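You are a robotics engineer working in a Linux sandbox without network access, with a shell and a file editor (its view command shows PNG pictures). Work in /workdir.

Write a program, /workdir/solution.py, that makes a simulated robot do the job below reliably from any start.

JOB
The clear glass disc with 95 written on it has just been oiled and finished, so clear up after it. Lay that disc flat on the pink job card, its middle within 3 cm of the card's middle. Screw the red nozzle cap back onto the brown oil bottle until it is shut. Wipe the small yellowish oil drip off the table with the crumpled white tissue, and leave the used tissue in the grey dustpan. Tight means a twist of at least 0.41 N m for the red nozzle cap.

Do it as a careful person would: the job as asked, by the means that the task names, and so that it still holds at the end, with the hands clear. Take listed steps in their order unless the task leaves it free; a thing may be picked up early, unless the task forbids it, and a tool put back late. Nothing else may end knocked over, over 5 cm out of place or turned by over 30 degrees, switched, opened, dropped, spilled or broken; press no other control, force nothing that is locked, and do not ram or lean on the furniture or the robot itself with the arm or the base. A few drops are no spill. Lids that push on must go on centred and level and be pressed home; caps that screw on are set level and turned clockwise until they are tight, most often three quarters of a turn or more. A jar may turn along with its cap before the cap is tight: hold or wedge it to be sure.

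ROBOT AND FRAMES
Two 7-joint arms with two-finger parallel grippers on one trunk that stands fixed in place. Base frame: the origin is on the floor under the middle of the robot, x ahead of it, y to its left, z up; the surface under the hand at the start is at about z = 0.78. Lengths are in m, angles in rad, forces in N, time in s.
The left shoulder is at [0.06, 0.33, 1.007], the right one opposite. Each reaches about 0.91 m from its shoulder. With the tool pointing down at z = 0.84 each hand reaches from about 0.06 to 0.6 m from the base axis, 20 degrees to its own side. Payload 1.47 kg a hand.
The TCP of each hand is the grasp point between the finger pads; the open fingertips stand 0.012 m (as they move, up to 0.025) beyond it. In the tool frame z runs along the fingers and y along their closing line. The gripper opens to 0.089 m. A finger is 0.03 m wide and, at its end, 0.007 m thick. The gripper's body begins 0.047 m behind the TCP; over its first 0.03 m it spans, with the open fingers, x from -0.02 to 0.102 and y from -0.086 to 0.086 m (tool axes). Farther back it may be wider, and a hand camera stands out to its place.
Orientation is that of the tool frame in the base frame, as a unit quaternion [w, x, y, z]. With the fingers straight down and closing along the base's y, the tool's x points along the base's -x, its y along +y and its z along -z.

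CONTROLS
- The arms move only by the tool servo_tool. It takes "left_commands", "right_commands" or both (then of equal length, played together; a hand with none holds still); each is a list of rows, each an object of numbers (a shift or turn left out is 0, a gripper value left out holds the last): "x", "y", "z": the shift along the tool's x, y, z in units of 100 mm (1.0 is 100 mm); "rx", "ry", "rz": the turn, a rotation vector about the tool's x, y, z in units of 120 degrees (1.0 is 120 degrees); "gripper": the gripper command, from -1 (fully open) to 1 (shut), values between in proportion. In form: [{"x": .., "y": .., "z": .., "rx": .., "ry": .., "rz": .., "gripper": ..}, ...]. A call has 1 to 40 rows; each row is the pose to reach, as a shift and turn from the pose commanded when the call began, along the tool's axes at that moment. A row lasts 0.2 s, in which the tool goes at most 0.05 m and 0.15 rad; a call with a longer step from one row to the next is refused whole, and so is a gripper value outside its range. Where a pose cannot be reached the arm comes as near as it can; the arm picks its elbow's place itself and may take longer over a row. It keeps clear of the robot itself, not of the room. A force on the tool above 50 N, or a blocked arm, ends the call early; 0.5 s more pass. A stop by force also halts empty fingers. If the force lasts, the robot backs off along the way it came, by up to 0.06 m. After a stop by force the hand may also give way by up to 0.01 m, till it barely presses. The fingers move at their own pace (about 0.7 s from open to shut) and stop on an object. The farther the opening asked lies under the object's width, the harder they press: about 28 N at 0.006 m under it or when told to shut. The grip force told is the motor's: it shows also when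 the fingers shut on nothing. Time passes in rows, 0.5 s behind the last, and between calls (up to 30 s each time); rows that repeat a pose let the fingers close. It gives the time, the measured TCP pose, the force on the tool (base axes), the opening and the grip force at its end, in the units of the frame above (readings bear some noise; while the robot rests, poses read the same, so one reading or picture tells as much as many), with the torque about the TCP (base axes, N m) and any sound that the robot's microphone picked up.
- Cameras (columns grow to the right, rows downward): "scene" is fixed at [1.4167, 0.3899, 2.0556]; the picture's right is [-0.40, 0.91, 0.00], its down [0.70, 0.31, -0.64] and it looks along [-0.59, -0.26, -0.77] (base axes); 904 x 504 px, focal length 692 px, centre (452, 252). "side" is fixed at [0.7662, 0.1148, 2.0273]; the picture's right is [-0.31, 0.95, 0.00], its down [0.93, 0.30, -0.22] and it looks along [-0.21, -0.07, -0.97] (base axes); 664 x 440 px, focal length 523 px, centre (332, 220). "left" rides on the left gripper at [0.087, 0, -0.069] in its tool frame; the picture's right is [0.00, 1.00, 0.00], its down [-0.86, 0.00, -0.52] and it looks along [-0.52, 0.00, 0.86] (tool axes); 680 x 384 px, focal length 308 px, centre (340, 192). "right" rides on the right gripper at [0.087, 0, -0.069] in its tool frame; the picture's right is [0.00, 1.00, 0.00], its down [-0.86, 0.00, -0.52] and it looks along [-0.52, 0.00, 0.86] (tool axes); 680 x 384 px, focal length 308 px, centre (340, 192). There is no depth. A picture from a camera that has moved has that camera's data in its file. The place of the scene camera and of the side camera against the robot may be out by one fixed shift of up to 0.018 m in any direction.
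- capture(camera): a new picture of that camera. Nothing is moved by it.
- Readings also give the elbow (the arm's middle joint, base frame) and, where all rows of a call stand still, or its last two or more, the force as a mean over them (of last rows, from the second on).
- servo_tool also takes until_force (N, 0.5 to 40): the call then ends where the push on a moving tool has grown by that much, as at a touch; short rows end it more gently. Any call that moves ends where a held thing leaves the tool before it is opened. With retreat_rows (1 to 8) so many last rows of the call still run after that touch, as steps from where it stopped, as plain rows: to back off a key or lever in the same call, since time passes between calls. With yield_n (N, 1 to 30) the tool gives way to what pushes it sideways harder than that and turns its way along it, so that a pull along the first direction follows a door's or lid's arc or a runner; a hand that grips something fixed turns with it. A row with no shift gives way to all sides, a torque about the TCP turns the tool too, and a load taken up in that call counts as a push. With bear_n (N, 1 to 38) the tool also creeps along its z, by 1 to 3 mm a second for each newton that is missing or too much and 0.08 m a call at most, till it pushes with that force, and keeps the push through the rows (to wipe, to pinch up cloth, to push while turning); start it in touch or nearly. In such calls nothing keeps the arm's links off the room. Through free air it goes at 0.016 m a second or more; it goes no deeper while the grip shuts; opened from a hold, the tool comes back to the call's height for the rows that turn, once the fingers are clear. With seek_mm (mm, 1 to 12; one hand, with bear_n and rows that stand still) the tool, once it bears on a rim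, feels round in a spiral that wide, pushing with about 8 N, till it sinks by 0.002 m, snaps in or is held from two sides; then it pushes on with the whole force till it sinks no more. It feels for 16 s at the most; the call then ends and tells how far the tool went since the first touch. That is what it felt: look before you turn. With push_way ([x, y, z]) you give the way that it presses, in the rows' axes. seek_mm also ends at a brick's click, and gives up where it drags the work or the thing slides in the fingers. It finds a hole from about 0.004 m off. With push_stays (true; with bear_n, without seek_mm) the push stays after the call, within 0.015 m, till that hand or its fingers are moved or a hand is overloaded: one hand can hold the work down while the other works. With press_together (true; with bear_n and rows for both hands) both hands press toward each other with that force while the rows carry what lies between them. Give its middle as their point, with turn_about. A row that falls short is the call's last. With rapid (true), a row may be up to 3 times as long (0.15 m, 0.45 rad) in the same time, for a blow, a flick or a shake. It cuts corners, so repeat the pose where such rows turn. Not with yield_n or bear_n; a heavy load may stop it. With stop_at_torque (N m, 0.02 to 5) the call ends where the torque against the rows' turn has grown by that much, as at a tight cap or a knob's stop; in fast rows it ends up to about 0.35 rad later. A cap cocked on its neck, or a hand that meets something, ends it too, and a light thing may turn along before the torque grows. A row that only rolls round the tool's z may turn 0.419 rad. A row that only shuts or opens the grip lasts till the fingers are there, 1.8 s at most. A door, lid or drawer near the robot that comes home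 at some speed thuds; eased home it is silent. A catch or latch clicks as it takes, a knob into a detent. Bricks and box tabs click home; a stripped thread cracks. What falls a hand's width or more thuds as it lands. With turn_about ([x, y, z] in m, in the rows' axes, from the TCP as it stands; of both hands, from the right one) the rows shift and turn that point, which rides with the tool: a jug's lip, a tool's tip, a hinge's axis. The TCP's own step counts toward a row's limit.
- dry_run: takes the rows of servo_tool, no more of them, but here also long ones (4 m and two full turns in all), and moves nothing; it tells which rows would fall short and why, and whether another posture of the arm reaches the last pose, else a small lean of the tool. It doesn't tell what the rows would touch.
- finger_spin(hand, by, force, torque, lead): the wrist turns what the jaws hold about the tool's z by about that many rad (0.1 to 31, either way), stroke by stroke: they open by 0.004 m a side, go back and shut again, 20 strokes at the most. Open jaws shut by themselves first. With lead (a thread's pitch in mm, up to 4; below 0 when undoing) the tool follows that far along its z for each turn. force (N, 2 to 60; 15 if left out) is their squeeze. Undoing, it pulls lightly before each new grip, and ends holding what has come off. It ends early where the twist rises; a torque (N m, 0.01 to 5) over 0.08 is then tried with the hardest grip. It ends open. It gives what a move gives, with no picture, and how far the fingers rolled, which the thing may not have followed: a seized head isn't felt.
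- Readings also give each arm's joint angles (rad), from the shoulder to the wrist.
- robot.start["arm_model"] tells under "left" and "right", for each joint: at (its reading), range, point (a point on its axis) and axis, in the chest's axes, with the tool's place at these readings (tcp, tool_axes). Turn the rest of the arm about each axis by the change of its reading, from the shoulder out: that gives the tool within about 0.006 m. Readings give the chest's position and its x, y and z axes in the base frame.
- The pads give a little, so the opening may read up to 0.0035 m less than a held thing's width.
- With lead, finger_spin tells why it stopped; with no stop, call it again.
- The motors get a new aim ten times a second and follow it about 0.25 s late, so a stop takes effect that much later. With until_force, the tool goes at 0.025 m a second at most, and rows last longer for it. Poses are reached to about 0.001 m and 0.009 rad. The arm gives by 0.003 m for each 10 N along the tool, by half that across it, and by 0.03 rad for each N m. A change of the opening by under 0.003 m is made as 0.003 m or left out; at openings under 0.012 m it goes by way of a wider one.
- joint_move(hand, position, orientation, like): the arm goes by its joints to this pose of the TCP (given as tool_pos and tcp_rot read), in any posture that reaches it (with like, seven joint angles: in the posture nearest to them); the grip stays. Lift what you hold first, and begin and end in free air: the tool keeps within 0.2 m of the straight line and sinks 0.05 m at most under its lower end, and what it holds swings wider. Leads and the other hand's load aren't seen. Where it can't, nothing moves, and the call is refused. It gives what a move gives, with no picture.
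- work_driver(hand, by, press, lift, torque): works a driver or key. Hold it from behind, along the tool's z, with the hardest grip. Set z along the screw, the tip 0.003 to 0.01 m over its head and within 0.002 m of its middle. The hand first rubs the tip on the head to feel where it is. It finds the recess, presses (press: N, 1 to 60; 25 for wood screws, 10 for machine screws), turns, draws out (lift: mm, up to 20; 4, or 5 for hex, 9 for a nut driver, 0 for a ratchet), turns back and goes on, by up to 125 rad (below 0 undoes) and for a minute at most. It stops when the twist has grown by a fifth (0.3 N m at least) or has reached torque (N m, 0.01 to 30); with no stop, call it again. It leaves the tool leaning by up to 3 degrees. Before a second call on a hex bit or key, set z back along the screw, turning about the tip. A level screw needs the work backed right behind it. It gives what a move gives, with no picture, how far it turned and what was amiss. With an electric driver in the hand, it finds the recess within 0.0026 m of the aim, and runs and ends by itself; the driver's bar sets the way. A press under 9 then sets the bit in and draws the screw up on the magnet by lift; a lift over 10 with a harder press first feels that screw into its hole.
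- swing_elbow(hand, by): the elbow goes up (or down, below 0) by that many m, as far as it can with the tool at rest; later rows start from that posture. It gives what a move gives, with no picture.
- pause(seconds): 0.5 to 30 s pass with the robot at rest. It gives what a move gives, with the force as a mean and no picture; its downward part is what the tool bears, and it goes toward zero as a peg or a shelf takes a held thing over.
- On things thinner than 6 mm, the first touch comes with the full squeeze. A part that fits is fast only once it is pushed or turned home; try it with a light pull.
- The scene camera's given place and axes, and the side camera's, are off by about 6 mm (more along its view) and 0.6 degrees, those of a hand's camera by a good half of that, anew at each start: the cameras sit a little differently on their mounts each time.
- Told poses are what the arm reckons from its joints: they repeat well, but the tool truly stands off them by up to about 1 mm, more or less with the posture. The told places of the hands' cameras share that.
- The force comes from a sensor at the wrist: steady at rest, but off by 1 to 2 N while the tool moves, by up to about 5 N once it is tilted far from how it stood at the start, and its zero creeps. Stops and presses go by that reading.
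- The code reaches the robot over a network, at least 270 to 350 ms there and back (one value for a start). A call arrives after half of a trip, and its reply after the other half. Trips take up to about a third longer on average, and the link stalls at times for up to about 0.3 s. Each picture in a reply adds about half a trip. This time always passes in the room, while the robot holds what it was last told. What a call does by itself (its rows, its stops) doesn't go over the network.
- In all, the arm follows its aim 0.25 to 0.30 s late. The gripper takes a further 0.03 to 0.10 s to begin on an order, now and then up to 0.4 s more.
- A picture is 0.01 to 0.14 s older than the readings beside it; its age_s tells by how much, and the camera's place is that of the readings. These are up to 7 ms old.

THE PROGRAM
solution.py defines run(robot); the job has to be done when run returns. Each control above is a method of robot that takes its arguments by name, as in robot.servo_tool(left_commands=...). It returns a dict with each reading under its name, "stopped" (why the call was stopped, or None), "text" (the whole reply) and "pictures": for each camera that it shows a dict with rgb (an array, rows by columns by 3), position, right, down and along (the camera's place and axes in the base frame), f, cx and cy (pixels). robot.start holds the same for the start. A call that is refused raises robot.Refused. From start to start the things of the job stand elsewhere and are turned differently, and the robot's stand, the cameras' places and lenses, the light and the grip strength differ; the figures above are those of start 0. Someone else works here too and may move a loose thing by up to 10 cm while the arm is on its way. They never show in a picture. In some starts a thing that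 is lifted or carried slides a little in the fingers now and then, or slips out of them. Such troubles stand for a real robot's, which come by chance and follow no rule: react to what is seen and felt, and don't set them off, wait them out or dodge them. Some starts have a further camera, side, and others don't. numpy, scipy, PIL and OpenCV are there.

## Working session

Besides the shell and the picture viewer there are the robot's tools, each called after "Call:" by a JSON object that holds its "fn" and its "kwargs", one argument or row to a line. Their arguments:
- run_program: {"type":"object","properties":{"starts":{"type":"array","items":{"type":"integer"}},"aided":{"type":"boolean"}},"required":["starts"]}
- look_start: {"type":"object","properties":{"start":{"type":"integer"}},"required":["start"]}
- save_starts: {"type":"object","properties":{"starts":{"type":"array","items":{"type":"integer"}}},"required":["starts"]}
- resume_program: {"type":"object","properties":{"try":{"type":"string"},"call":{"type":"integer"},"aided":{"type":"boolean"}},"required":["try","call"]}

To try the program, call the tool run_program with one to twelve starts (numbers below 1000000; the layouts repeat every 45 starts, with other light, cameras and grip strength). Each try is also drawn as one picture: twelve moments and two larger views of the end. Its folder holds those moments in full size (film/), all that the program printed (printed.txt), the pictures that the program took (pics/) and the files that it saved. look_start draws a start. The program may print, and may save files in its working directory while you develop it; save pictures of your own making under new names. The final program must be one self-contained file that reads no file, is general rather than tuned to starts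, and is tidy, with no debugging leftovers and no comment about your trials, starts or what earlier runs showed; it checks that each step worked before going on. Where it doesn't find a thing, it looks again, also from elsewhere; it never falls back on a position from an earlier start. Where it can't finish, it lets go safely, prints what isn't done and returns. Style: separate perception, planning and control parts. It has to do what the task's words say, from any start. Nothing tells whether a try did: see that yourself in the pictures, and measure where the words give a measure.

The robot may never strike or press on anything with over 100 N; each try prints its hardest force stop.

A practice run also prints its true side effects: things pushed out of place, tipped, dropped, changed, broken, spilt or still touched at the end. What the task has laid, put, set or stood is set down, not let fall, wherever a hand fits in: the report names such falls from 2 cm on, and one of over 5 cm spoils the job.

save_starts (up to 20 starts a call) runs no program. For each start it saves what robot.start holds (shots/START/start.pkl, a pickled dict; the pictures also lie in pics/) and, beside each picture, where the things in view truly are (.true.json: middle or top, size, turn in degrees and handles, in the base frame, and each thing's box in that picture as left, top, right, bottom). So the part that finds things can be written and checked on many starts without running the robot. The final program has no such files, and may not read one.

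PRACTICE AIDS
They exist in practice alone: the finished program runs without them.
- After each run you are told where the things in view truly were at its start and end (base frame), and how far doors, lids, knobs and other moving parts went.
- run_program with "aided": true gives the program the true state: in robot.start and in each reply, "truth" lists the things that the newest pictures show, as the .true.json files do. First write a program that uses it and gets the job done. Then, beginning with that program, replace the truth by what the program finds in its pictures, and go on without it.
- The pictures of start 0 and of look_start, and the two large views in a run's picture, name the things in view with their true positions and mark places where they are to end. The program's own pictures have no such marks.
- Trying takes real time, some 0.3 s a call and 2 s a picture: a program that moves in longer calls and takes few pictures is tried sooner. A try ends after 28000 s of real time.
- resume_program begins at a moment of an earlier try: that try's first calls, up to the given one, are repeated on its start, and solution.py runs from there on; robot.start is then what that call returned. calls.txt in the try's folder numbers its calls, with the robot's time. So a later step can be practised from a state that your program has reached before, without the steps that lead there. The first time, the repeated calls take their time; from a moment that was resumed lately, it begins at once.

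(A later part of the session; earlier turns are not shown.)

```bash
cd /workdir/dev; cat p1b*.py
```

```text
class Sighting:
    """Where a thing was seen, (x, y) or (x, y, yaw), how well it matched and how much showed."""

    def __init__(self, place, match, shown=1.0):
        self.place, self.match, self.shown = np.asarray(place, float), match, shown


def ramp(values, zero, one):
    return np.clip((values - zero) / (one - zero), 0.0, 1.0)


def blobs(mask, smallest, gap=3):
    """The indices of each connected part of a mask, small gaps closed."""
    closed = cv2.morphologyEx(mask.astype(np.uint8), cv2.MORPH_CLOSE, np.ones((gap, gap)))
    count, labels, stats, _ = cv2.connectedComponentsWithStats(closed)
    return [np.argwhere(labels == i) for i in range(1, count) if stats[i, cv2.CC_STAT_AREA] >= smallest]


def in_work_area(xy):
    return ((xy > WORK_AREA[0]) & (xy < WORK_AREA[1])).all(-1)


def fit_shape(likeness, gap, start, softness):
    """Fits a shape, given by the points' signed distance from it, to their likeness (0 to 1)."""
    def cover(place, soft):
        return 0.5 - 0.5 * np.tanh(gap(place) / soft)

    place = np.array(start, float)
    for soft in (3 * softness, softness):
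        place = least_squares(lambda p: cover(p, soft) - likeness, place, max_nfev=20,
                              x_scale=[0.01, 0.01, 0.1][:len(place)], ftol=1e-4).x
    inside = cover(place, softness)
    near = gap(place) < 0.008
    overlap = np.minimum(inside, likeness)[near].sum() / (np.maximum(inside, likeness)[near].sum() + 1)
    return Sighting(place, overlap)


def rectangle_gap(xy, place, size):
    offset, along = xy - place[:2], direction(place[2])
    local = np.stack([offset @ along, offset @ [-along[1], along[0]]], -1)
    return (np.abs(local) - np.divide(size, 2)).max(-1)


def sight_card(view):
    red, green, blue = np.moveaxis(view.rgb, 2, 0)
    pink = ramp((red + blue) / green, 2.12, 2.28) * ramp(blue / green, 1.02, 1.08) * ramp(red, 0.65, 0.85)
    for blob in blobs((pink > 0.5) & view.clear, 300, gap=7):
        spots = view.camera.cast(blob[:, ::-1], 0.002)
        middle, sides, angle = cv2.minAreaRect(spots.astype(np.float32))
        if not (0.05 < max(sides) < 0.15 and in_work_area(np.array(middle))):
            continue
        grid = Grid.around(middle, 0.13, 0.002)
        likeness, seen = view.sample(pink, at_height(grid.xy, 0.002))
        likeness = cv2.morphologyEx(likeness, cv2.MORPH_CLOSE, np.ones((7, 7)))
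        fits = [fit_shape(likeness[seen], lambda p: rectangle_gap(grid.xy[seen], p, CARD_SIZE),
                          [*middle, np.radians(angle + turn)], 0.0015) for turn in (0, 90)]
        fit = max(fits, key=lambda each: each.match)
        shown = seen[rectangle_gap(grid.xy, fit.place, CARD_SIZE) < 0.004].mean()
        if fit.match > 0.8 and shown > 0.65:
            yield Sighting(fit.place, fit.match, shown)


def sight_disc(view):
    """Clear glass shows by its bright rim; width and writing tell this disc from the others."""
    red, green, _ = np.moveaxis(blurred(view.rgb, 0.7), 2, 0)
    glint = np.log(green ** 2.5 / red ** 1.5)
    glint -= blurred(glint, 3.0)
    grid = Grid(WORK_AREA, 0.0015)
    ridges, seen = view.sample(np.clip(glint / 0.08, -1, 1), at_height(grid.xy, DISC_THICKNESS))
    seen &= distance(grid.xy, view.camera.position) < 0.42
    offsets = Grid.around([0, 0], 36.5 * grid.cell, grid.cell).xy + grid.cell / 2
    ring = (np.abs(np.linalg.norm(offsets, axis=2) - DISC_RADIUS) < 0.0009).astype(np.float32)
    scores = cv2.filter2D(ridges * seen, -1, ring / ring.sum(), borderType=cv2.BORDER_CONSTANT)
    spokes = direction(np.linspace(0, 2 * np.pi, 90, endpoint=False))
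    radii = DISC_RADIUS + np.arange(-0.005, 0.006, 0.0002)
    for _ in range(3):
        middle = grid.peak(scores)
        scores[distance(grid.xy, middle) < 0.03] = 0
        along_spokes = at_height(middle + spokes[:, None] * radii[:, None], DISC_THICKNESS)
        profiles, seen = view.sample(glint, along_spokes)
        seen = seen.all(1)
        if seen.mean() < 0.45:
            continue
        rim = (middle + spokes * radii[profiles.argmax(1), None])[seen]
        fit = least_squares(lambda xy: distance(rim, xy) - DISC_RADIUS, middle,
                            loss="cauchy", f_scale=0.0005)
        on_rim = (np.abs(fit.fun) < 0.0012).mean()
        face = at_height(Grid.around(fit.x, 0.02, 0.001).xy, DISC_THICKNESS)
        writing = np.percentile(view.sample(glint, face)[0], 96)
        grey, open_to_view = view.sample(view.grey, face)
        if on_rim > 0.6 and writing > 0.09 and (open_to_view & (grey > 0.5)).mean() > 0.5:
            yield Sighting(fit.x, on_rim, seen.mean())


def rings(xy, radii, heights):
    """Points round an upright axis, one ring for each radius and height."""
    circle = direction(np.linspace(0, 2 * np.pi, 16, endpoint=False))
    return at_height(xy[:2] + np.reshape(radii, (-1, 1, 1)) * circle, np.reshape(heights, (-1, 1)))


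def pixels_within(view, likeness, corners):
    """Some thousand telling pixels, as (column, row), in a body's silhouette, and their likeness."""
    rows, columns = np.nonzero(view.silhouette(corners) & view.clear & np.isfinite(likeness))
    some = slice(None, None, len(rows) // 5000 + 1)
    return np.column_stack([columns, rows])[some], likeness[rows, columns][some]


def fit_upright(view, likeness, outline, start):
    """Fits the outline of a round thing that stands on the table."""
    radii, heights = np.transpose(outline)
    levels = np.union1d(heights, np.arange(0, heights[-1], 0.004))
    radii = np.interp(levels, heights, radii)
    pixels, values = pixels_within(view, likeness, rings(start, radii + 0.014, levels))
    if len(pixels) < 100:
        return Sighting(start, 0.0)
    crossings = view.camera.cast(pixels[None], levels[:, None])
    fit = fit_shape(values, lambda xy: (distance(crossings, xy) - radii[:, None]).min(0),
                    start[:2], 0.0007)
    _, seen = view.sample(likeness, rings(fit.place, radii, levels))
    return Sighting(fit.place, fit.match, seen.mean())


def fallen_cap_spheres():
    """Spheres (x, y, height, radius) that fill a cap which lies with its nozzle along x."""
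    circle = direction(np.linspace(0, 2 * np.pi, 14, endpoint=False))
    skirt = [(along, *(0.0125 * spoke), 0.0042) for along in (-0.004, 0.004) for spoke in circle]
    nozzle = [(0.0, 0, 0, 0.009), (0.008, 0, 0, 0.008), (0.016, 0, 0, 0.0047), (0.021, 0, 0, 0.004),
              (0.026, 0, 0, 0.0035), (0.03, 0, 0, 0.003), (0.034, 0, 0, 0.0026)]
    spheres = np.array(skirt + nozzle)
    centres = Rotation.from_rotvec([0, FALLEN_DIP, 0]).apply(spheres[:, :3]) + [0, 0, FALLEN_HEIGHT]
    return np.column_stack([centres, spheres[:, 3]])


def fit_fallen_cap(view, likeness, start):
    """Fits a cap that lies on its side: the middle of its skirt, and where its nozzle points."""
    spheres = fallen_cap_spheres()
    pixels, values = pixels_within(view, likeness, rings(start, [0.04, 0.04], [0.0, 0.035]))
    rays = view.camera.rays(pixels)

    def gap(place):
        centres = placed(spheres[:, :3], place) - view.camera.position
        aside = np.sqrt(np.maximum((centres ** 2).sum(1) - (rays @ centres.T) ** 2, 0.0))
        return (aside - spheres[:, 3]).min(1)

    guesses = sorted(([*start, yaw] for yaw in np.arange(12) * np.pi / 6),
                     key=lambda place: np.abs((gap(place) < 0) - values).sum())
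    fit = max((fit_shape(values, gap, guess, 0.0007) for guess in guesses[:2]),
              key=lambda each: each.match)
    _, seen = view.sample(likeness, placed(spheres[None, :, :3], fit.place))
    return Sighting(fit.place, fit.match, seen.mean())


def cap_likeness(view):
    """How much each pixel looks like the red cap; nan where glare hides its colour."""
    red, green, blue = np.moveaxis(view.rgb, 2, 0)
    likeness = ramp(red / green, 1.1, 1.6) * ramp(green / blue, 1.4, 1.25) * ramp(green, 0.95, 0.75)
    glare = (green > 0.7) & (red > 1.05 * green) & (red < 1.3 * green)
    glare = cv2.morphologyEx(glare.astype(np.uint8), cv2.MORPH_OPEN, np.ones((3, 3)))
    return np.where(glare, np.nan, likeness)


def rough_places(view, mask, outline):
    """The places of those patches of a mask that are about as large as a round thing."""
    radius, height = np.max(outline, axis=0)
    for blob in blobs(mask & view.clear, 60, gap=7):
        middle = view.camera.cast(blob.mean(0)[::-1], 0.45 * height)
        away = np.linalg.norm(at_height(middle, 0.45 * height) - view.camera.position)
        area = len(blob) * (away / view.camera.focal) ** 2
        if in_work_area(middle) and 0.2 < area / (np.pi * radius ** 2) < 5:
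            yield middle


def sight_cap(view):
    """A cap that stands is given as (x, y), one that has fallen over as (x, y, yaw)."""
    red, green, blue = np.moveaxis(view.rgb, 2, 0)
    mask, likeness = (red > 1.7 * green) & (green < 1.22 * blue) & (green < 0.62), cap_likeness(view)
    for start in rough_places(view, mask, CAP_OUTLINE):
        fit = fit_upright(view, likeness, CAP_OUTLINE, start)
        if fit.match > 0.3:
            fallen = fit_fallen_cap(view, likeness, start)
            if DEBUG: print('   up %.2f %.2f  fallen %.2f %.2f' % (fit.match, fit.shown, fallen.match, fallen.shown), fit.place, fallen.place)  # DEV
            if fallen.match > max(fit.match + 0.03, 0.78) and fallen.shown > 0.95:
                yield fallen
            elif fit.match > 0.72 and fit.shown > 0.55:
                yield fit


def sight_bottle(view):
    red, green, blue = np.moveaxis(view.rgb, 2, 0)
    mask = (red > 1.15 * green) & (green > 1.12 * blue) & (blue < 0.5)
    for start in rough_places(view, mask, BOTTLE_OUTLINE):
        fit = fit_upright(view, ramp(blue, 0.76, 0.46), BOTTLE_OUTLINE, start)
        if fit.match > 0.72 and fit.shown > 0.55:
            yield fit


def cap_foot_height(view, axis, heading):
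    """Seen from the side: how high a cap over that axis stands, judged by its nozzle's shoulder."""
    step = 0.0004
    heights, across = np.arange(0.108, 0.14, step), np.arange(-0.02, 0.02, step)
    plane = at_height(axis + across[:, None] * direction(heading + np.pi / 2), heights[:, None])
    red, green, blue = np.moveaxis(view.sample(blurred(view.rgb, 1.0), plane)[0], 2, 0)
    widths = step * (ramp(red / green, 1.15, 1.5) * ramp(green / blue, 1.45, 1.25)).sum(1)
    return heights[0] + step * ramp(widths, 0.012, 0.016).sum() - CAP_SHOULDER


def creases(white):
    """How steeply a picture varies in its flattest direction: high only where it is crumpled."""
    down, across = np.gradient(blurred(np.log(np.maximum(white, 0.5)), 1.0))
    a, b, c = (blurred(product, 5.0) for product in (down * down, down * across, across * across))
    return np.sqrt(np.maximum((a + c) / 2 - np.hypot((a - c) / 2, b), 0.0))


def sight_wad(view, height, narrowest, contrast):
    """A compact, crumpled thing on plain ground, paler than it by that contrast."""
    grid = Grid(WORK_AREA, 0.0015)
    white, seen = view.sample(view.rgb.min(2), at_height(grid.xy, height))
    seen &= distance(grid.xy, view.camera.position) < 0.45
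    for blob in blobs((creases(white) > 0.034) & seen, 400):
        wad = np.zeros(white.shape, np.uint8)
        wad[tuple(blob.T)] = 1
        _, sides, _ = cv2.minAreaRect(grid.place(blob).astype(np.float32))
        border = cv2.dilate(wad, np.ones((9, 9))) > cv2.dilate(wad, np.ones((3, 3)))
        compact = len(blob) * grid.cell ** 2 > 0.66 * np.prod(sides)
        if compact and narrowest < min(sides) and 0.04 < max(sides) < 0.1 and seen[border].mean() > 0.8:
            ground = np.median(white[border])
            inner = white[cv2.erode(wad, np.ones((7, 7))) > 0] / ground
            folds, middling, crests = np.percentile(inner, [10, 50, 85])
            if ground > 0.62 and folds > 0.58 and middling > 0.95 and crests > contrast:
                paleness = ramp(white[tuple(blob.T)] / ground, 1.1, contrast)
                yield Sighting(grid.place(np.average(blob, 0, paleness)), ramp(paleness.sum(), 0, 2000))


def sight_tissue(view):
    return sight_wad(view, 0.016, 0.055, 1.6)


def sight_used_tissue(view):
    return sight_wad(view, 0.012, 0.033, 1.22)


def oil_map(view, grid):
    """How much yellower each cell is than the table around it, and where that can be told."""
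    rgb, seen = view.sample(view.rgb, at_height(grid.xy, 0.0))
    red, green, blue = np.moveaxis(blurred(rgb, 0.002 / grid.cell), 2, 0)
    plain = seen & (red < 1.2 * green) & (red > 0.85 * green) & (green > 0.5) & (green < 1.35)
    plain = cv2.erode(plain.astype(np.uint8), np.ones((5, 5))).astype(np.float32)
    yellow = np.log(green / blue)
    ground = plain * (yellow < 0.06)
    around = blurred(yellow * ground, 0.03 / grid.cell) / (blurred(ground, 0.03 / grid.cell) + 1e-3)
    return (yellow - around) * plain, plain > 0


def sight_drip(view):
    grid = Grid(WORK_AREA, 0.002)
    oil, plain = oil_map(view, grid)
    plain &= distance(grid.xy, view.camera.position) < 0.42
    for blob in blobs((oil > 0.06) & plain, 50):
        middle, sides, _ = cv2.minAreaRect(grid.place(blob).astype(np.float32))
        around = distance(grid.xy, middle) < max(sides) / 2 + 0.006
        if max(sides) < 0.08 and plain[around].mean() > 0.9:
            yield Sighting(middle, ramp(oil[tuple(blob.T)].mean(), 0.0, 0.3) * ramp(len(blob), 0, 200))


def merged(views, layers, grid, height):
    """The mean, over the views that see each cell, of a layer of each; and where any does."""
    samples = [view.sample(layer, at_height(grid.xy, height)) for view, layer in zip(views, layers)]
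    weights = [seen * (distance(grid.xy, view.camera.position) < 0.5) for view, (_, seen) in zip(views, samples)]
    total = sum(value * weight for (value, _), weight in zip(samples, weights))
    return (total / np.maximum(sum(weights), 1)).astype(np.float32), sum(weights) > 0


def find_dark_bar(grid, dark, size):
    """How well, and where as (x, y, yaw), a rectangle of that size stands out in a dark layer."""
    offsets = Grid.around([0, 0], 38.5 * grid.cell, grid.cell).xy + grid.cell / 2
    found = []
    for yaw in np.radians(np.arange(0, 180, 5)):
        gap = rectangle_gap(offsets, np.array([0, 0, yaw]), size)
        inside, margin = gap < 0, (gap > 0) & (gap < 0.02)
        kernel = inside / inside.sum() - 1.5 * margin / margin.sum()
        scores = cv2.filter2D(dark, -1, kernel, borderType=cv2.BORDER_CONSTANT)
        found.append((scores.max(), [*grid.peak(scores), yaw]))
    return max(found)


def sight_pan(views):
    """The dustpan shows by its long dark lip with a smooth grey floor on one side of it."""
    grid = Grid(WORK_AREA + [[0.13, 0.0], [0.05, 0.0]], 0.004)
    lip = (PAN_LIP - PAN_FRONT, 2 * PAN_HALF_WIDTH)
    dark, seen = merged(views, [ramp(view.grey, 0.78, 0.58) for view in views], grid, 0.003)
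    score, start = find_dark_bar(grid, dark * seen, lip)
    if score < 0.3:
        return
    near = seen & (distance(grid.xy, start) < 0.16)
    fit = fit_shape(dark[near], lambda p: rectangle_gap(grid.xy[near], p, lip), start, 0.002)
    grains = [np.abs(blurred(view.grey, 0.8) / blurred(view.grey, 2.0) - 1) for view in views]
    grain, _ = merged(views, grains, grid, 0.003)
    sides = []
    for yaw in (fit.place[2], fit.place[2] + np.pi):
        place = np.array([*(fit.place[:2] - (PAN_LIP + PAN_FRONT) / 2 * direction(yaw)), yaw])
        floor = seen & (rectangle_gap(grid.xy, place, (0.14, 0.2)) < 0)
        sides.append((np.median(grain[floor if floor.sum() > 150 else seen]), place))
    (smooth, place), (rough, _) = sorted(sides, key=lambda side: side[0])
    shown = seen[rectangle_gap(grid.xy, place, (2 * PAN_LIP, 2 * PAN_HALF_WIDTH)) < 0].mean()
    if fit.match > 0.65 and smooth < 0.6 * rough and shown > 0.7:
        yield Sighting(place, fit.match, shown)


def oil_left(view, site):
    """The area (m^2) that is still oily around a place, and its middle; None if it is hidden."""
    grid = Grid.around(site, 0.12, 0.002)
    oil, plain = oil_map(view, grid)
    if plain[distance(grid.xy, site) < 0.028].mean() < 0.85:
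        return None
    spots = grid.xy[(oil > 0.045) & (distance(grid.xy, site) < 0.05)]
    return len(spots) * grid.cell ** 2, spots.mean(0) if len(spots) else site
```

```bash
cd /workdir/dev; cat p1c*.py
```

```text
def find_clutter(views):
    """Spots where every view shows something darker, brighter or more coloured than the table."""
    grid = Grid(WORK_AREA + [[0.14, 0.0], [0.0, 0.0]], 0.012)
    odd = [(view.grey < 0.5) | (view.grey > 1.7) | (np.ptp(view.rgb, axis=2) > 0.45 * view.rgb.max(2))
           for view in views]
    share, seen = merged(views, [blurred(each.astype(np.float32), 2.0) for each in odd], grid, 0.01)
    return grid.xy[seen & (share > 0.6)]


class Scene:
    """Which things of the job lie on the table, where they were last seen, and what else is there."""

    SIGHTERS = {"disc": sight_disc, "card": sight_card, "cap": sight_cap, "bottle": sight_bottle,
                "tissue": sight_tissue, "used tissue": sight_used_tissue, "drip": sight_drip}
    # The middle of a shapeless thing seems to lie elsewhere from another side.
    VAGUENESS = {"tissue": 0.025, "used tissue": 0.025, "drip": 0.025, "pan": 0.025}

    def __init__(self):
        self.lying = {"disc", "card", "cap", "bottle", "tissue", "drip"}
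        self.places = {}
        self.clutter = np.empty((0, 2))

    def __getitem__(self, name):
        if name not in self.places:
            raise Setback(f"the {name} has not been found")
        return self.places[name]

    def remove(self, name):
        self.lying.discard(name)
        self.places.pop(name, None)

    def add(self, name, place):
        self.lying.add(name)
        self.places[name] = np.array(place[:2])

    def is_credible(self, name, sighting):
        """Things are not moved far; and in a part of the dustpan its back can pass for its lip."""
        if name not in self.places:
            return name != "pan" or sighting.shown > 0.92
        if name == "pan" and abs(wrap(sighting.place[2] - self[name][2])) > np.pi / 2:
            return False
        return distance(sighting.place, self[name]) < 0.15

    def update(self, views, *wanted):
        """Looks for what is wanted and all that lies about; gives what showed and what has moved."""
        seen, moved = set(), set()
        for name in self.lying.union(wanted):
            last = self.places.get(name)
            sightings = sight_pan(views) if name == "pan" else (
                each for view in views for each in self.SIGHTERS[name](view))
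            sightings = [each for each in sightings if self.is_credible(name, each)]
            if sightings:
                self.places[name] = max(sightings, key=lambda each: each.match * each.shown).place
                seen.add(name)
                if last is None or distance(self[name], last) > self.VAGUENESS.get(name, 0.012):
                    moved.add(name)
                    if last is not None: log('moved', name, last[:2], self[name][:2])  # DEV
        return seen, moved

    def note_clutter(self, views):
        """Maps what else lies about, the things of the job left out of the views."""
        sizes = {"cap": (0.026, 0.05), "bottle": (0.036, 0.115), "tissue": (0.045, 0.035),
                 "disc": (0.055, 0.005)}
        for view, name in product(views, sizes.keys() & self.places.keys()):
            radius, height = sizes[name]
            view.clear &= ~view.silhouette(rings(self[name], [radius, radius], [0.0, height]))
        spots = find_clutter(views)
        for name, size in {"card": CARD_SIZE, "pan": (2 * PAN_LIP, 2 * PAN_HALF_WIDTH)}.items():
            if name in self.places:
                spots = spots[rectangle_gap(spots, self[name], size) > 0.015]
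        self.clutter = spots
```

```bash
cd /workdir/dev; cat p2_planning.py
```

```text
# ======================================================================================
# Planning
# ======================================================================================

STEEPEST_UPRIGHT_LEAN = 1.2
WRIST_RANGE = np.pi - 0.45      # of the heading, either way from the arm's own bearing
CLUTTER_HEIGHT = 0.06
ROBOT_POSTS = [(0.06, 0.33, 0.075, 0.5), (0.06, -0.33, 0.075, 0.5), (0.0, 0.0, 0.06, 0.9)]

DISC_OFFSET = 0.031     # the disc is wider than the jaws open, so they take it by a chord
DISC_LIFT = 0.012
CAP_OPENING, CAP_GRIP_HEIGHT = 0.048, 0.003
NECK_OPENING, NECK_GRIP_HEIGHT, BOTTLE_LIFT = 0.06, 0.098, 0.013
HOLD_HEIGHT, HOLD_LEAN, HOLD_SHORT, HOLD_RUN_UP = 0.057, np.radians(85), 0.014, 0.03
SWING_Z, HIGH_CARRY_Z = TABLE + 0.30, TABLE + 0.24
# Spheres (x, y, z, radius) in tool axes around what the fingers carry.
CAP_LOAD, TISSUE_LOAD = (0.0, 0.0, 0.02, 0.0165), (0.0, 0.0, 0.02, 0.035)
TISSUE_GRIP_HEIGHTS = {"tissue": 0.0225, "used tissue": 0.01}
WIPE_RADIUS, WIPE_HEIGHTS = 0.02, (0.021, 0.003)
DROP_OPENING = 0.05
# Postures of the right arm with its hand level, pointing to the right or left of the forearm.
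LEVEL_POSTURES = np.array([[1.2, 0.9, -0.2, 1.6, -1.9, 1.1, 2.6], [1.0, 1.0, -0.6, 1.6, 2.4, 1.4, -2.4]])


class Arm:
    """What one arm can reach, and by which way."""

    def __init__(self, readings, side):
        model = readings["arm_model"][side]
        chest, turn = np.array(readings["chest position"]), np.array(readings["chest axes"])
        self.rest = np.array(model["at"])
        self.limits = np.transpose(model["range"]) + [[0.12], [-0.12]]
        self.points, self.axes = model["point"] @ turn + chest, model["axis"] @ turn
        self.tcp, self.tool = model["tcp"] @ turn + chest, (model["tool_axes"] @ turn).T
        self.shoulder = self.points[0, :2]
        self.outward = 1 if side == "left" else -1
        self.length = np.linalg.norm(np.diff(self.points[[0, 3, 5]], axis=0), axis=1).sum()
        *offset, self.hand_length = (self.tcp - self.points[5]) @ self.tool
        self.wrist_offset = np.hypot(*offset)

    def bearing_to(self, xy):
        return bearing(np.asarray(xy)[..., :2] - self.shoulder)

    def headings(self, xy, count=25):
        return self.bearing_to(xy) + np.linspace(-WRIST_RANGE, WRIST_RANGE, count)

    def shortfall(self, poses):
        """By how much the wrist would be too far from the shoulder; below 0 within reach."""
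        fingers = tool_axes(poses)[..., 2]
        span = poses[..., :3] - self.hand_length * fingers - self.points[0]
        along = (span * fingers).sum(-1)
        across = np.linalg.norm(np.cross(span, fingers), axis=-1)
        return np.hypot(along, across - self.wrist_offset) - self.length

    def reaches(self, poses, spare=0.014):
        """For poses with the hand upright or leaning."""
        turn = poses[..., 3] - self.bearing_to(poses)
        nearest = 0.18 + 0.28 * np.maximum(np.sin(poses[..., 4]) * np.cos(turn), 0)
        return ((self.shortfall(poses) < -spare) & (distance(poses, self.shoulder) > nearest)
                & (np.abs(turn) < WRIST_RANGE + 0.01))

    def pulled_in(self, pose):
        """The pose, brought toward the shoulder if it is out of reach."""
        excess = max(self.shortfall(pose) + 0.012, 0.0)
        return make_pose(pose[:2] - 1.15 * excess * direction(self.bearing_to(pose)), *pose[2:])

    def route(self, start, goal, z):
        """Waypoints up to that height, round the shoulder and down again."""
        ends = [[distance(pose, self.shoulder), self.bearing_to(pose), max(pose[2], z), *pose[3:]]
                for pose in (start, goal)]
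        way = np.linspace(*ends, 3 + int(abs(ends[0][1] - ends[1][1]) / 0.35))
        way[:, :2] = self.shoulder + way[:, :1] * direction(way[:, 1])
        up, down = (self.pulled_in(raised(pose, 0.5 * max(z - pose[2], 0))) for pose in (start, goal))
        return [up, *map(self.pulled_in, way), down, goal]

    def overview(self, xy, turn=0.0):
        """A pose from which the camera sees a place and all around it, clear of the fingers."""
        toward, span = self.bearing_to(xy), distance(xy, self.shoulder)
        lean = np.interp(span, [0.5, 0.72], [0.35, 0.75])
        back = min(np.interp(lean, [0.35, 0.75], [0.08, 0.22]), span - 0.28)
        stand = xy[:2] - back * direction(toward + (turn if back > 0.07 else 0.0))
        return self.pulled_in(make_pose(stand, TABLE + 0.27, toward + turn, lean))

    def forward(self, joints):
        """TCP, tool axes, and a point and the axis of each joint, for many postures at once."""
        turn, shift = np.tile(np.eye(3), (len(joints), 1, 1)), np.zeros((len(joints), 3))
        points, axes = [], []
        for point, axis, angle in zip(self.points, self.axes, (joints - self.rest).T):
            points.append(turn @ point + shift)
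            axes.append(turn @ axis)
            turn = turn @ Rotation.from_rotvec(angle[:, None] * axis).as_matrix()
            shift = points[-1] - turn @ point
        return turn @ self.tcp + shift, turn @ self.tool, np.stack(points, 1), np.stack(axes, 1)

    def solve(self, poses, joints):
        """Postures near the given ones that reach the poses, and which of them do."""
        for _ in range(60):
            tcp, tool, points, axes = self.forward(joints)
            turn = Rotation.from_matrix(tool_axes(poses) @ tool.transpose(0, 2, 1)).as_rotvec()
            error = np.hstack([poses[:, :3] - tcp, 0.25 * turn])
            effect = np.concatenate([np.cross(axes, tcp[:, None] - points), 0.25 * axes], 2)
            damped = effect.transpose(0, 2, 1) @ effect + 1e-4 * np.eye(6)
            step = (effect @ np.linalg.solve(damped, error[..., None]))[..., 0]
            step /= np.maximum(1, np.abs(step).max(1, keepdims=True) / 0.3)
            joints = np.clip(joints + step, *self.limits)
        return joints, np.linalg.norm(error, axis=1) < 0.001

    def forearm(self, joints):
        """Spheres (x, y, z, radius) along the forearm and wrist of one posture."""
        points = self.forward(joints[None])[2][0]
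        centres = np.vstack([np.linspace(points[3], points[5], 8), points[6]])
        return np.column_stack([centres, np.full(len(centres), 0.06)])


def densified(waypoints, step, turn):
    """Poses along straight stretches between waypoints, without the first one."""
    poses = []
    for a, b in zip(waypoints[:-1], waypoints[1:]):
        steps = max(np.linalg.norm(b[:3] - a[:3]) / step, np.linalg.norm(b[3:] - a[3:]) / turn)
        poses.extend(np.linspace(a, b, int(steps + 0.99) + 1)[1:])
    return np.array(poses or waypoints[-1:])


def tips_at(xy, height, opening, heading, lean=0.0):
    """Poses that put the fingertips over a place, their lowest corner at that height."""
    reach, lean = fingertip_reach(opening), np.asarray(lean, float)
    tcp = np.asarray(xy)[..., :2] - (reach * np.sin(lean))[..., None] * direction(heading)
    return make_pose(tcp, TABLE + height + reach * np.cos(lean) + 0.015 * np.abs(np.sin(lean)), heading, lean)


def hand_spheres(opening):
    """Spheres (x, y, z, radius) in tool axes that fill the hand."""
    gap, tip = opening / 2, fingertip_reach(opening)
    one_side = [(-0.009, gap + 0.003, tip - 0.006, 0.006), (0.009, gap + 0.003, tip - 0.006, 0.006),
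                (0.0, gap + 0.005, tip - 0.030, 0.016), (0.0, gap + 0.014, tip - 0.055, 0.019),
                (0.0, gap + 0.022, -0.065, 0.020), (0.0, 0.030, -0.070, 0.023),
                (0.0, 0.018, -0.100, 0.036), (0.0, 0.018, -0.130, 0.036), (-0.036, 0.012, -0.100, 0.023)]
    middle = [(0.095, 0.0, -0.080, 0.024), (0.062, 0.0, -0.105, 0.018),
              *[(0.0, 0.0, -back, 0.042) for back in (0.17, 0.22, 0.27)]]
    return np.vstack([one_side, np.multiply(one_side, [1, -1, 1, 1]), middle])


def spheres_at(poses, spheres):
    centres = poses[..., None, :3] + spheres[:, :3] @ np.swapaxes(tool_axes(poses), -1, -2)
    return np.concatenate([centres, np.broadcast_to(spheres[:, 3:], centres.shape[:-1] + (1,))], -1)


def posts_under(spheres):
    return np.column_stack([spheres[:, :2], spheres[:, 3], spheres[:, 2] + spheres[:, 3] - TABLE])


def posts_of(name, place):
    """Upright cylinders (x, y, radius, height) that fill a thing."""
    if name == "card":
        parts = [(x, y, 0.024, 0.002) for x in (-0.045, -0.015, 0.015, 0.045) for y in (-0.019, 0.019)]
    elif name == "pan":
        parts = [(PAN_BACK, y, 0.012, PAN_WALL) for y in np.linspace(-PAN_HALF_WIDTH, PAN_HALF_WIDTH, 11)]
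        parts += [(x, side * PAN_HALF_WIDTH, 0.012, np.interp(x, [PAN_KNEE, PAN_LIP], [PAN_WALL, 0.008]))
                  for x in np.linspace(PAN_BACK, PAN_LIP, 10) for side in (-1, 1)]
        parts += [(x, 0.0, 0.015, 0.066) for x in np.linspace(PAN_HANDLE, PAN_BACK, 6)]
    else:
        parts = [(0.0, 0.0, *part) for part in {
            "disc": [(DISC_RADIUS, 0.008)], "cap": [(0.0165, 0.02), (0.006, 0.044)],
            "bottle": [(0.0255, 0.085), (0.0165, 0.113), (0.006, 0.142)],
            "tissue": [(0.035, 0.035)], "used tissue": [(0.035, 0.035)], "drip": [(0.025, 0.02)]}[name]]
    parts = np.array(parts)
    return np.column_stack([placed(parts[:, :3], [*place, 0.0])[:, :2], parts[:, 2:]])


def obstacles(scene, *left_out):
    clutter = np.column_stack([scene.clutter, np.tile([0.01, CLUTTER_HEIGHT], (len(scene.clutter), 1))])
    things = [posts_of(name, place) for name, place in scene.places.items() if name not in left_out]
    return np.vstack([ROBOT_POSTS, clutter, *things])


def clearance(spheres, posts, enough=0.03):
    """The least gap between each set of spheres and the posts, counted up to what is enough."""
    flat = spheres.reshape(-1, 4)
    least = np.full(len(flat), enough)
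    for x, y, radius, height in posts:
        aside = np.hypot(flat[:, 0] - x, flat[:, 1] - y) - radius
        near = np.flatnonzero(aside < flat[:, 3] + enough)
        aside, above = aside[near], flat[near, 2] - TABLE - height
        gap = np.hypot(np.maximum(aside, 0), np.maximum(above, 0)) + np.minimum(np.maximum(aside, above), 0)
        least[near] = np.minimum(least[near], gap - flat[near, 3])
    return least.reshape(spheres.shape[:-1]).min(-1)


def roomiest(arm, poses, opening, posts, least, liking=0.0, spare=0.014):
    """The pose in reach that has the most room around the hand, or None if all are too tight."""
    room = clearance(spheres_at(poses, hand_spheres(opening)), posts)
    twist = np.abs(poses[:, 3] - arm.bearing_to(poses))
    merit = np.where(arm.reaches(poses, spare) & (room > least),
                     room - 0.002 * twist - 0.03 * np.abs(poses[:, 4]) + liking, -np.inf)
    return poses[merit.argmax()] if np.isfinite(merit.max()) else None


def plan_pinch(arm, xy, height, opening, posts, leans=(0.0,), least=0.007):
    heading, lean = np.reshape(np.meshgrid(arm.headings(xy), leans), (2, -1))
    return roomiest(arm, tips_at(xy, height, opening, heading, lean), opening, posts, least)


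def plan_carry_height(arm, start, goal, posts, opening, load):
    """The lowest height at which the route between two poses is free for a hand and its load."""
    spheres = np.vstack([hand_spheres(opening), load])
    for z in np.arange(goal[2], HIGH_CARRY_Z, 0.02):
        way = densified(arm.route(start, goal, z)[1:-2], 0.015, 0.15)
        if clearance(spheres_at(way, spheres), posts).min() > 0.015:
            return z
    return HIGH_CARRY_Z


def plan_disc_carry(arm, scene):
    """The side of the hand on which the disc lies, and the poses from its grasp to the card.

    The disc goes just over the table and round what stands there; only where no such way
    is free does it go over the top.
    """
    disc, card = scene["disc"][:2], scene["card"][:2]
    posts, hand = obstacles(scene, "disc", "card"), hand_spheres(FULL_OPEN)
    headings = arm.bearing_to((disc + card) / 2) + np.radians(np.arange(-180, 181, 15))
    middle = (disc + card) / 2
    detours = [middle + by * direction(angle) for by in (0.05, 0.1, 0.15) for angle in np.arange(0, 6.2, np.pi / 4)]
    detours = [middle] + sorted((via for via in detours if via[0] > 0.25),
                                key=lambda via: distance(via, disc) + distance(via, card))

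    def holding(xy, heading, side, height=0.0):
        return ahead(tips_at(xy, height, FULL_OPEN, heading), -side * DISC_OFFSET)

    def room(poses, side):
        rim = [side * DISC_OFFSET, 0] + (DISC_RADIUS - 0.008) * direction(np.arange(0, 6.2, np.pi / 6))
        load = np.column_stack([rim, np.tile([fingertip_reach(FULL_OPEN) - 0.008, 0.008], (len(rim), 1))])
        return np.where(arm.reaches(poses), clearance(spheres_at(poses, np.vstack([hand, load])), posts), -1.0)

    ends = []
    for side in (1, -1):
        grasps, drops = holding(disc, headings, side), holding(card, headings, side)
        grasp_room, drop_room = (np.minimum(room(poses, side), room(ahead(poses, -side * 0.012), side))
                                 for poses in (grasps, drops))
        off_card = clearance(spheres_at(grasps, hand), posts_of("card", scene["card"]), 0.01)
        ends += [(min(grasp_room[i], drop_room[j]) + off_card[i] + 0.002 * side - 0.006 * abs(headings[i] - headings[j])
                  - 0.002 * abs(headings[i] - arm.bearing_to(disc)), side, headings[i], headings[j])
                 for i in np.flatnonzero(grasp_room > 0.006) for j in np.flatnonzero(drop_room > 0.006)]
    if not ends:
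        raise Setback("there is no room to take the disc or to lay it down")
    ends.sort(reverse=True)
    ends = np.array(ends[:250])
    for via in detours:
        line = np.vstack([np.linspace(disc, via, 9)[:-1], np.linspace(via, card, 9)])
        ways = np.array([holding(line, np.linspace(first, last, len(line)), side, DISC_LIFT)
                         for _, side, first, last in ends])
        least = np.zeros(len(ends))
        for side in (1, -1):
            chosen = ends[:, 1] == side
            least[chosen] = room(ways[chosen], side)[:, 1:-1].min(1)
        if least.max() > 0.012:
            best = np.where(least > 0.012, least + ends[:, 0], -1).argmax()
            return ends[best, 1], ways[best]
    _, side, first, last = ends[0]
    start, goal = holding(disc, first, side, DISC_LIFT), holding(card, last, side, DISC_LIFT)
    return side, np.array([start, *arm.route(start, goal, TRAVEL_Z)])


def plan_hold(holder, turner, scene, bottle):
    """How the holder takes a bottle that stands there, such that the turner still gets at the cap.

    Gives the holder's pose, its posture high above it and the posts that stand for its arm.
    """
    if not turner.reaches(make_pose(bottle, TABLE + 0.16, turner.bearing_to(bottle))):
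        return None
    turns = np.radians([-75, -65, -55, -45, -35, -25, 25, 35, 45, 55, 65, 75])
    poses = ahead(make_pose(bottle, TABLE + HOLD_HEIGHT, holder.bearing_to(bottle) + turns, HOLD_LEAN), -HOLD_SHORT)
    posts, hand = obstacles(scene, "bottle", "drip"), hand_spheres(FULL_OPEN)
    room = np.minimum(*(clearance(spheres_at(ahead(poses, -by), hand), posts) for by in (0.0, HOLD_RUN_UP)))
    if room.max() < 0.008:
        return None
    joints, reached = holder.solve(poses, LEVEL_POSTURES[(turns > 0).astype(int)])
    high = raised(ahead(poses, -HOLD_RUN_UP), SWING_Z - TABLE - HOLD_HEIGHT)
    high_joints, reached_high = holder.solve(high, joints)
    reached &= reached_high & (joints[:, 3] > 0.75) & (np.abs(high_joints - joints).max(1) < 1.2)
    plans = []
    for i in np.flatnonzero(reached & (room > 0.008)):
        forearm = holder.forearm(joints[i])
        own = posts_under(np.vstack([spheres_at(poses[i], hand_spheres(0.05)), forearm]))
        around_cap = np.vstack([obstacles(scene, "bottle", "cap"), posts_of("bottle", bottle), own])
        if "cap" in scene.places:
            grasp = plan_pinch(turner, scene["cap"], CAP_GRIP_HEIGHT, CAP_OPENING, around_cap)
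            room[i] = 0.0 if grasp is None else min(
                room[i], clearance(spheres_at(grasp, hand_spheres(CAP_OPENING)), around_cap))
        if room[i] > 0.009 and clearance(forearm, posts) > 0.01:
            plans.append((room[i] - 0.01 * abs(abs(turns[i]) - 0.7), poses[i], high_joints[i], own))
    return max(plans, key=lambda plan: plan[0])[1:] if plans else None


def plan_bottle_shift(arm, scene, goal):
    """The grasp for a straight, low carry of the bottle by its neck, or None."""
    start, posts = scene["bottle"], obstacles(scene, "bottle")
    line = np.linspace(start, goal, 8)
    if clearance(np.column_stack([at_height(line[1:], 0.004), np.full(7, 0.0255)]), posts) < 0.004:
        return None
    heading, lean = np.reshape(np.meshgrid(arm.headings(start), [0.0, 0.25, 0.5]), (2, -1))
    ways = tips_at(line[:, None], NECK_GRIP_HEIGHT, NECK_OPENING, heading, lean)
    free = arm.reaches(ways) & (clearance(spheres_at(ways, hand_spheres(NECK_OPENING)), posts) > 0.01)
    return roomiest(arm, ways[0], NECK_OPENING, posts, 0.01, np.where(free.all(0), 0.0, -np.inf))


def plan_bottle_place(holder, turner, scene):
    """The nearest place, if possible its own, where the bottle can be held and capped."""
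    bottle = scene["bottle"]
    if plan_hold(holder, turner, scene, bottle):
        return bottle
    errors = [(0.0, 0.0), (0.003, 0.003), (-0.003, -0.003)]
    for by, angle in product((0.035, 0.07, 0.1, 0.13, 0.17, 0.22, 0.28), np.arange(16) * np.pi / 8):
        place = bottle + by * direction(angle)
        if (place[0] > 0.28 and plan_bottle_shift(turner, scene, place) is not None
                and all(plan_hold(holder, turner, scene, place + error) for error in errors)):
            return place
    raise Setback("there is no place to hold the bottle")


def plan_tissue_pinch(arm, scene, name):
    """The pose from which the open fingers shut on the tissue's top, or None."""
    heading, lean = np.reshape(np.meshgrid(arm.headings(scene[name]), [0.0, 0.3, 0.55, 0.8]), (2, -1))
    poses = tips_at(scene[name], TISSUE_GRIP_HEIGHTS[name], 0.0, heading, lean)
    return roomiest(arm, poses, FULL_OPEN, obstacles(scene, name, "drip"), 0.004)


def plan_wipe(arm, scene, middle):
    """Poses of a spiral that lets the tissue down onto the oil and rubs it round."""
    posts = obstacles(scene, "drip") + [0.0, 0.0, WIPE_RADIUS, 0.0]
    pose = plan_pinch(arm, middle, WIPE_HEIGHTS[1], 0.0, posts, leans=(0.0, -0.3, 0.3))
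    if pose is None:
        raise Setback("there is no room to wipe")
    share = np.linspace(0, 1, 120)
    radius = np.interp(share, [0, 0.1, 0.55, 0.8, 1], [0.004, 0.012, WIPE_RADIUS, WIPE_RADIUS, 0.008])
    angle = np.cumsum(np.minimum(0.007 / radius, 0.6))
    rise = np.interp(share, [0, 0.7], [WIPE_HEIGHTS[0] - WIPE_HEIGHTS[1], 0.0])
    return make_pose(pose[:2] + radius[:, None] * direction(angle), pose[2] + rise, *pose[3:])


def plan_glance(arm, scene, site):
    """A low pose from which the camera sees a place past the tissue in the fingers."""
    poses = ahead(make_pose(site, TABLE + 0.16, arm.headings(site), 0.35), -0.095)
    pose = roomiest(arm, poses, 0.0, obstacles(scene) + [0.0, 0.0, 0.02, 0.03], 0.0)
    return arm.overview(site) if pose is None else pose


def plan_pan_drop(arm, scene):
    """A pose that holds the tissue just over the dustpan's floor, as near its middle as may be."""
    x, y, height, turn, lean = np.reshape(np.meshgrid(
        np.linspace(-0.048, 0.048, 9), np.linspace(-0.075, 0.075, 7), [0.015, 0.025, 0.035],
        [-0.25, 0.0, 0.25], np.radians([0, 20, 33, 45, 53])), (5, -1))
    xy = placed(np.column_stack([x, y, 0 * x]), scene["pan"])
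    poses = tips_at(xy, PAN_FLOOR + height, 0.0, arm.bearing_to(xy) + turn, lean)
    off_middle = np.maximum(np.abs(x) / PAN_FRONT, np.abs(y) / PAN_HALF_WIDTH)
    pose = roomiest(arm, poses, DROP_OPENING, obstacles(scene), 0.005,
                    -0.06 * off_middle ** 2 - height - np.maximum(arm.shortfall(poses) + 0.025, 0), spare=0.005)
    if pose is None:
        raise Setback("the dustpan is out of reach")
    return pose
```

```bash
cd /workdir/dev; cat p3_control.py p5_dev.py; cat ed.py
```

```text
# ======================================================================================
# Control
# ======================================================================================

# The openings at which the fingers stop on each thing.
GRIP_WIDTHS = {"disc": (0.084, 0.092), "cap": (0.028, 0.037), "bottle": (0.043, 0.055),
               "bottle's neck": (0.018, 0.04), "tissue": (0.0012, 0.02)}


class Link:
    """The robot with its latest readings."""

    def __init__(self, robot):
        self.robot = robot
        self.readings = dict(robot.start)

    def call(self, control, **arguments):
        try:
            reply = getattr(self.robot, control)(**arguments)
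        except self.robot.Refused as refusal:
            raise Setback(f"{control} was refused: {refusal}") from None
        self.readings.update(reply)
        return reply


class Hand:
    """One arm with its gripper and camera."""

    def __init__(self, link, side):
        self.link, self.side = link, side
        self.arm = Arm(link.readings, side)
        self.mount_error = np.zeros(6)

    def reading(self, name):
        return np.array(self.link.readings[f"{self.side}_{name}"])

    @property
    def axes(self):
        return Rotation.from_quat(np.roll(self.reading("tcp_rot"), -1)).as_matrix()

    @property
    def opening(self):
        return float(self.reading("grip_width"))

    @property
    def pose(self):
        """The measured pose, its heading counted along the wrist's range."""
        position, axes = self.reading("tool_pos"), self.axes
        heading = np.arctan2(axes[0, 1], -axes[1, 1])
        lean = np.arctan2(axes[2, 0], -axes[2, 2])
        near = self.arm.bearing_to(position)
        if lean < STEEPEST_UPRIGHT_LEAN:
            near += self.arm.outward * self.reading("joint angles")[6]
        return np.array([*position, near + wrap(heading - near), lean])

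    def holds(self, name):
        narrowest, widest = GRIP_WIDTHS[name]
        return narrowest < self.opening < widest

    def check_hold(self, name):
        if not self.holds(name):
            raise Setback(f"the {name} is not in the {self.side} hand")

    def look(self):
        picture = self.link.call("capture", camera=self.side)["pictures"][self.side]
        blocks = finger_blocks(self.opening) + ([TISSUE_BLOCK] if self.holds("tissue") else [])
        hidden = [self.reading("tool_pos") + block @ self.axes.T for block in blocks]
        return View(picture, self.mount_error, hidden)

    def servo(self, rows, **options):
        return self.link.call("servo_tool", **{f"{self.side}_commands": rows}, **options)["stopped"]

    def set_opening(self, opening):
        command = float(np.clip(1 - 2 * opening / FULL_OPEN, -1, 1))
        self.servo([{"gripper": command}])

    def follow(self, waypoints, step=0.035, turn=0.12, **options):
        """Goes through the poses; returns why the robot stopped early, or None."""
        poses = densified([self.pose, *waypoints], step, turn)
        while len(poses):
            origin, axes = self.reading("tool_pos"), self.axes
            swept = np.abs(poses[:, 3:] - self.pose[3:]).sum(1)
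            count = int(np.clip((np.maximum.accumulate(swept) < 2.6).sum(), 1, 40))
            part, poses = poses[:count], poses[count:]
            shifts = (part[:, :3] - origin) @ axes / 0.1
            turns = Rotation.from_matrix(axes.T @ tool_axes(part)).as_rotvec() / np.radians(120)
            rows = [dict(zip(("x", "y", "z", "rx", "ry", "rz"), row))
                    for row in np.hstack([shifts, turns]).tolist()]
            stopped = self.servo(rows, **options)
            if stopped:
                return stopped
        return None

    def miss(self, pose):
        """How far the hand is from a pose, a radian counting as 0.1 m."""
        angle = Rotation.from_matrix(self.axes.T @ tool_axes(pose)).magnitude()
        return max(np.linalg.norm(self.reading("tool_pos") - pose[:3]), 0.1 * angle)

    def go(self, *waypoints, within=0.003, **options):
        """Goes through free air, and corrects what is left of the way."""
        stopped = self.follow(waypoints, **options)
        for _ in range(2):
            if not stopped and within < self.miss(waypoints[-1]) < 0.03:
                stopped = self.follow(waypoints[-1:], **options)
        if stopped or self.miss(waypoints[-1]) > within + 0.004:
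            raise Setback(f"the {self.side} hand did not get there: {stopped or 'it fell short'}")

    def travel(self, pose, z=TRAVEL_Z, **options):
        """Rises clear of the table, swings round the shoulder and comes down to the pose."""
        self.go(*self.arm.route(self.pose, pose, z), **options)

    def swing(self, pose, joints):
        """Goes by the joints, for a change of the arm's posture high above the table."""
        orientation = np.roll(Rotation.from_matrix(tool_axes(pose)).as_quat(), 1)
        reply = self.link.call("joint_move", hand=self.side, position=pose[:3].tolist(),
                               orientation=orientation.tolist(), like=joints.tolist())
        if reply["stopped"] or self.miss(pose) > 0.01:
            raise Setback(f"the {self.side} arm did not change its posture")

    def touch_down(self, pose, force=3.0):
        """Goes slowly toward the pose; tells whether it met something on the way."""
        return self.follow([pose], step=0.003, until_force=force) is not None

    def spin(self, by, torque):
        """Screws what the fingers hold along its thread; gives how far they rolled."""
        reply = self.link.call("finger_spin", hand=self.side, by=by, force=20.0, torque=torque,
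                               lead=float(np.copysign(3.0, by)))
        log('spin', reply["stopped"][:30] if reply["stopped"] else None, reply["fingers rolled"], end='; ')  # DEV
        return abs(reply["fingers rolled"])

    def meets_twist(self, torque):
        """Turns a little clockwise with the fingers shut; tells whether that much torque resists."""
        self.set_opening(0.0)
        stopped = self.follow([self.pose - [0, 0, 0, 0.2, 0]], turn=0.015, stop_at_torque=torque)
        return "torque" in (stopped or "")


def log(*a, **k):
    print(*a, **k)


def dev_steps(steps, env):
    np.set_printoptions(precision=4, suppress=True, linewidth=200)
    return [steps[i] for i in ONLY]


ONLY = range(7)
DEBUG = 0
def edit(f,*pairs):
    s=open(f).read()
    for a,b in pairs:
        assert a in s,(f,a)
        s=s.replace(a,b)
    open(f,'w').write(s)
def between(f,a,b,new):
    s=open(f).read(); i=s.index(a); j=s.index(b,i) if b else len(s)
    open(f,'w').write(s[:i]+new+s[j:])
```

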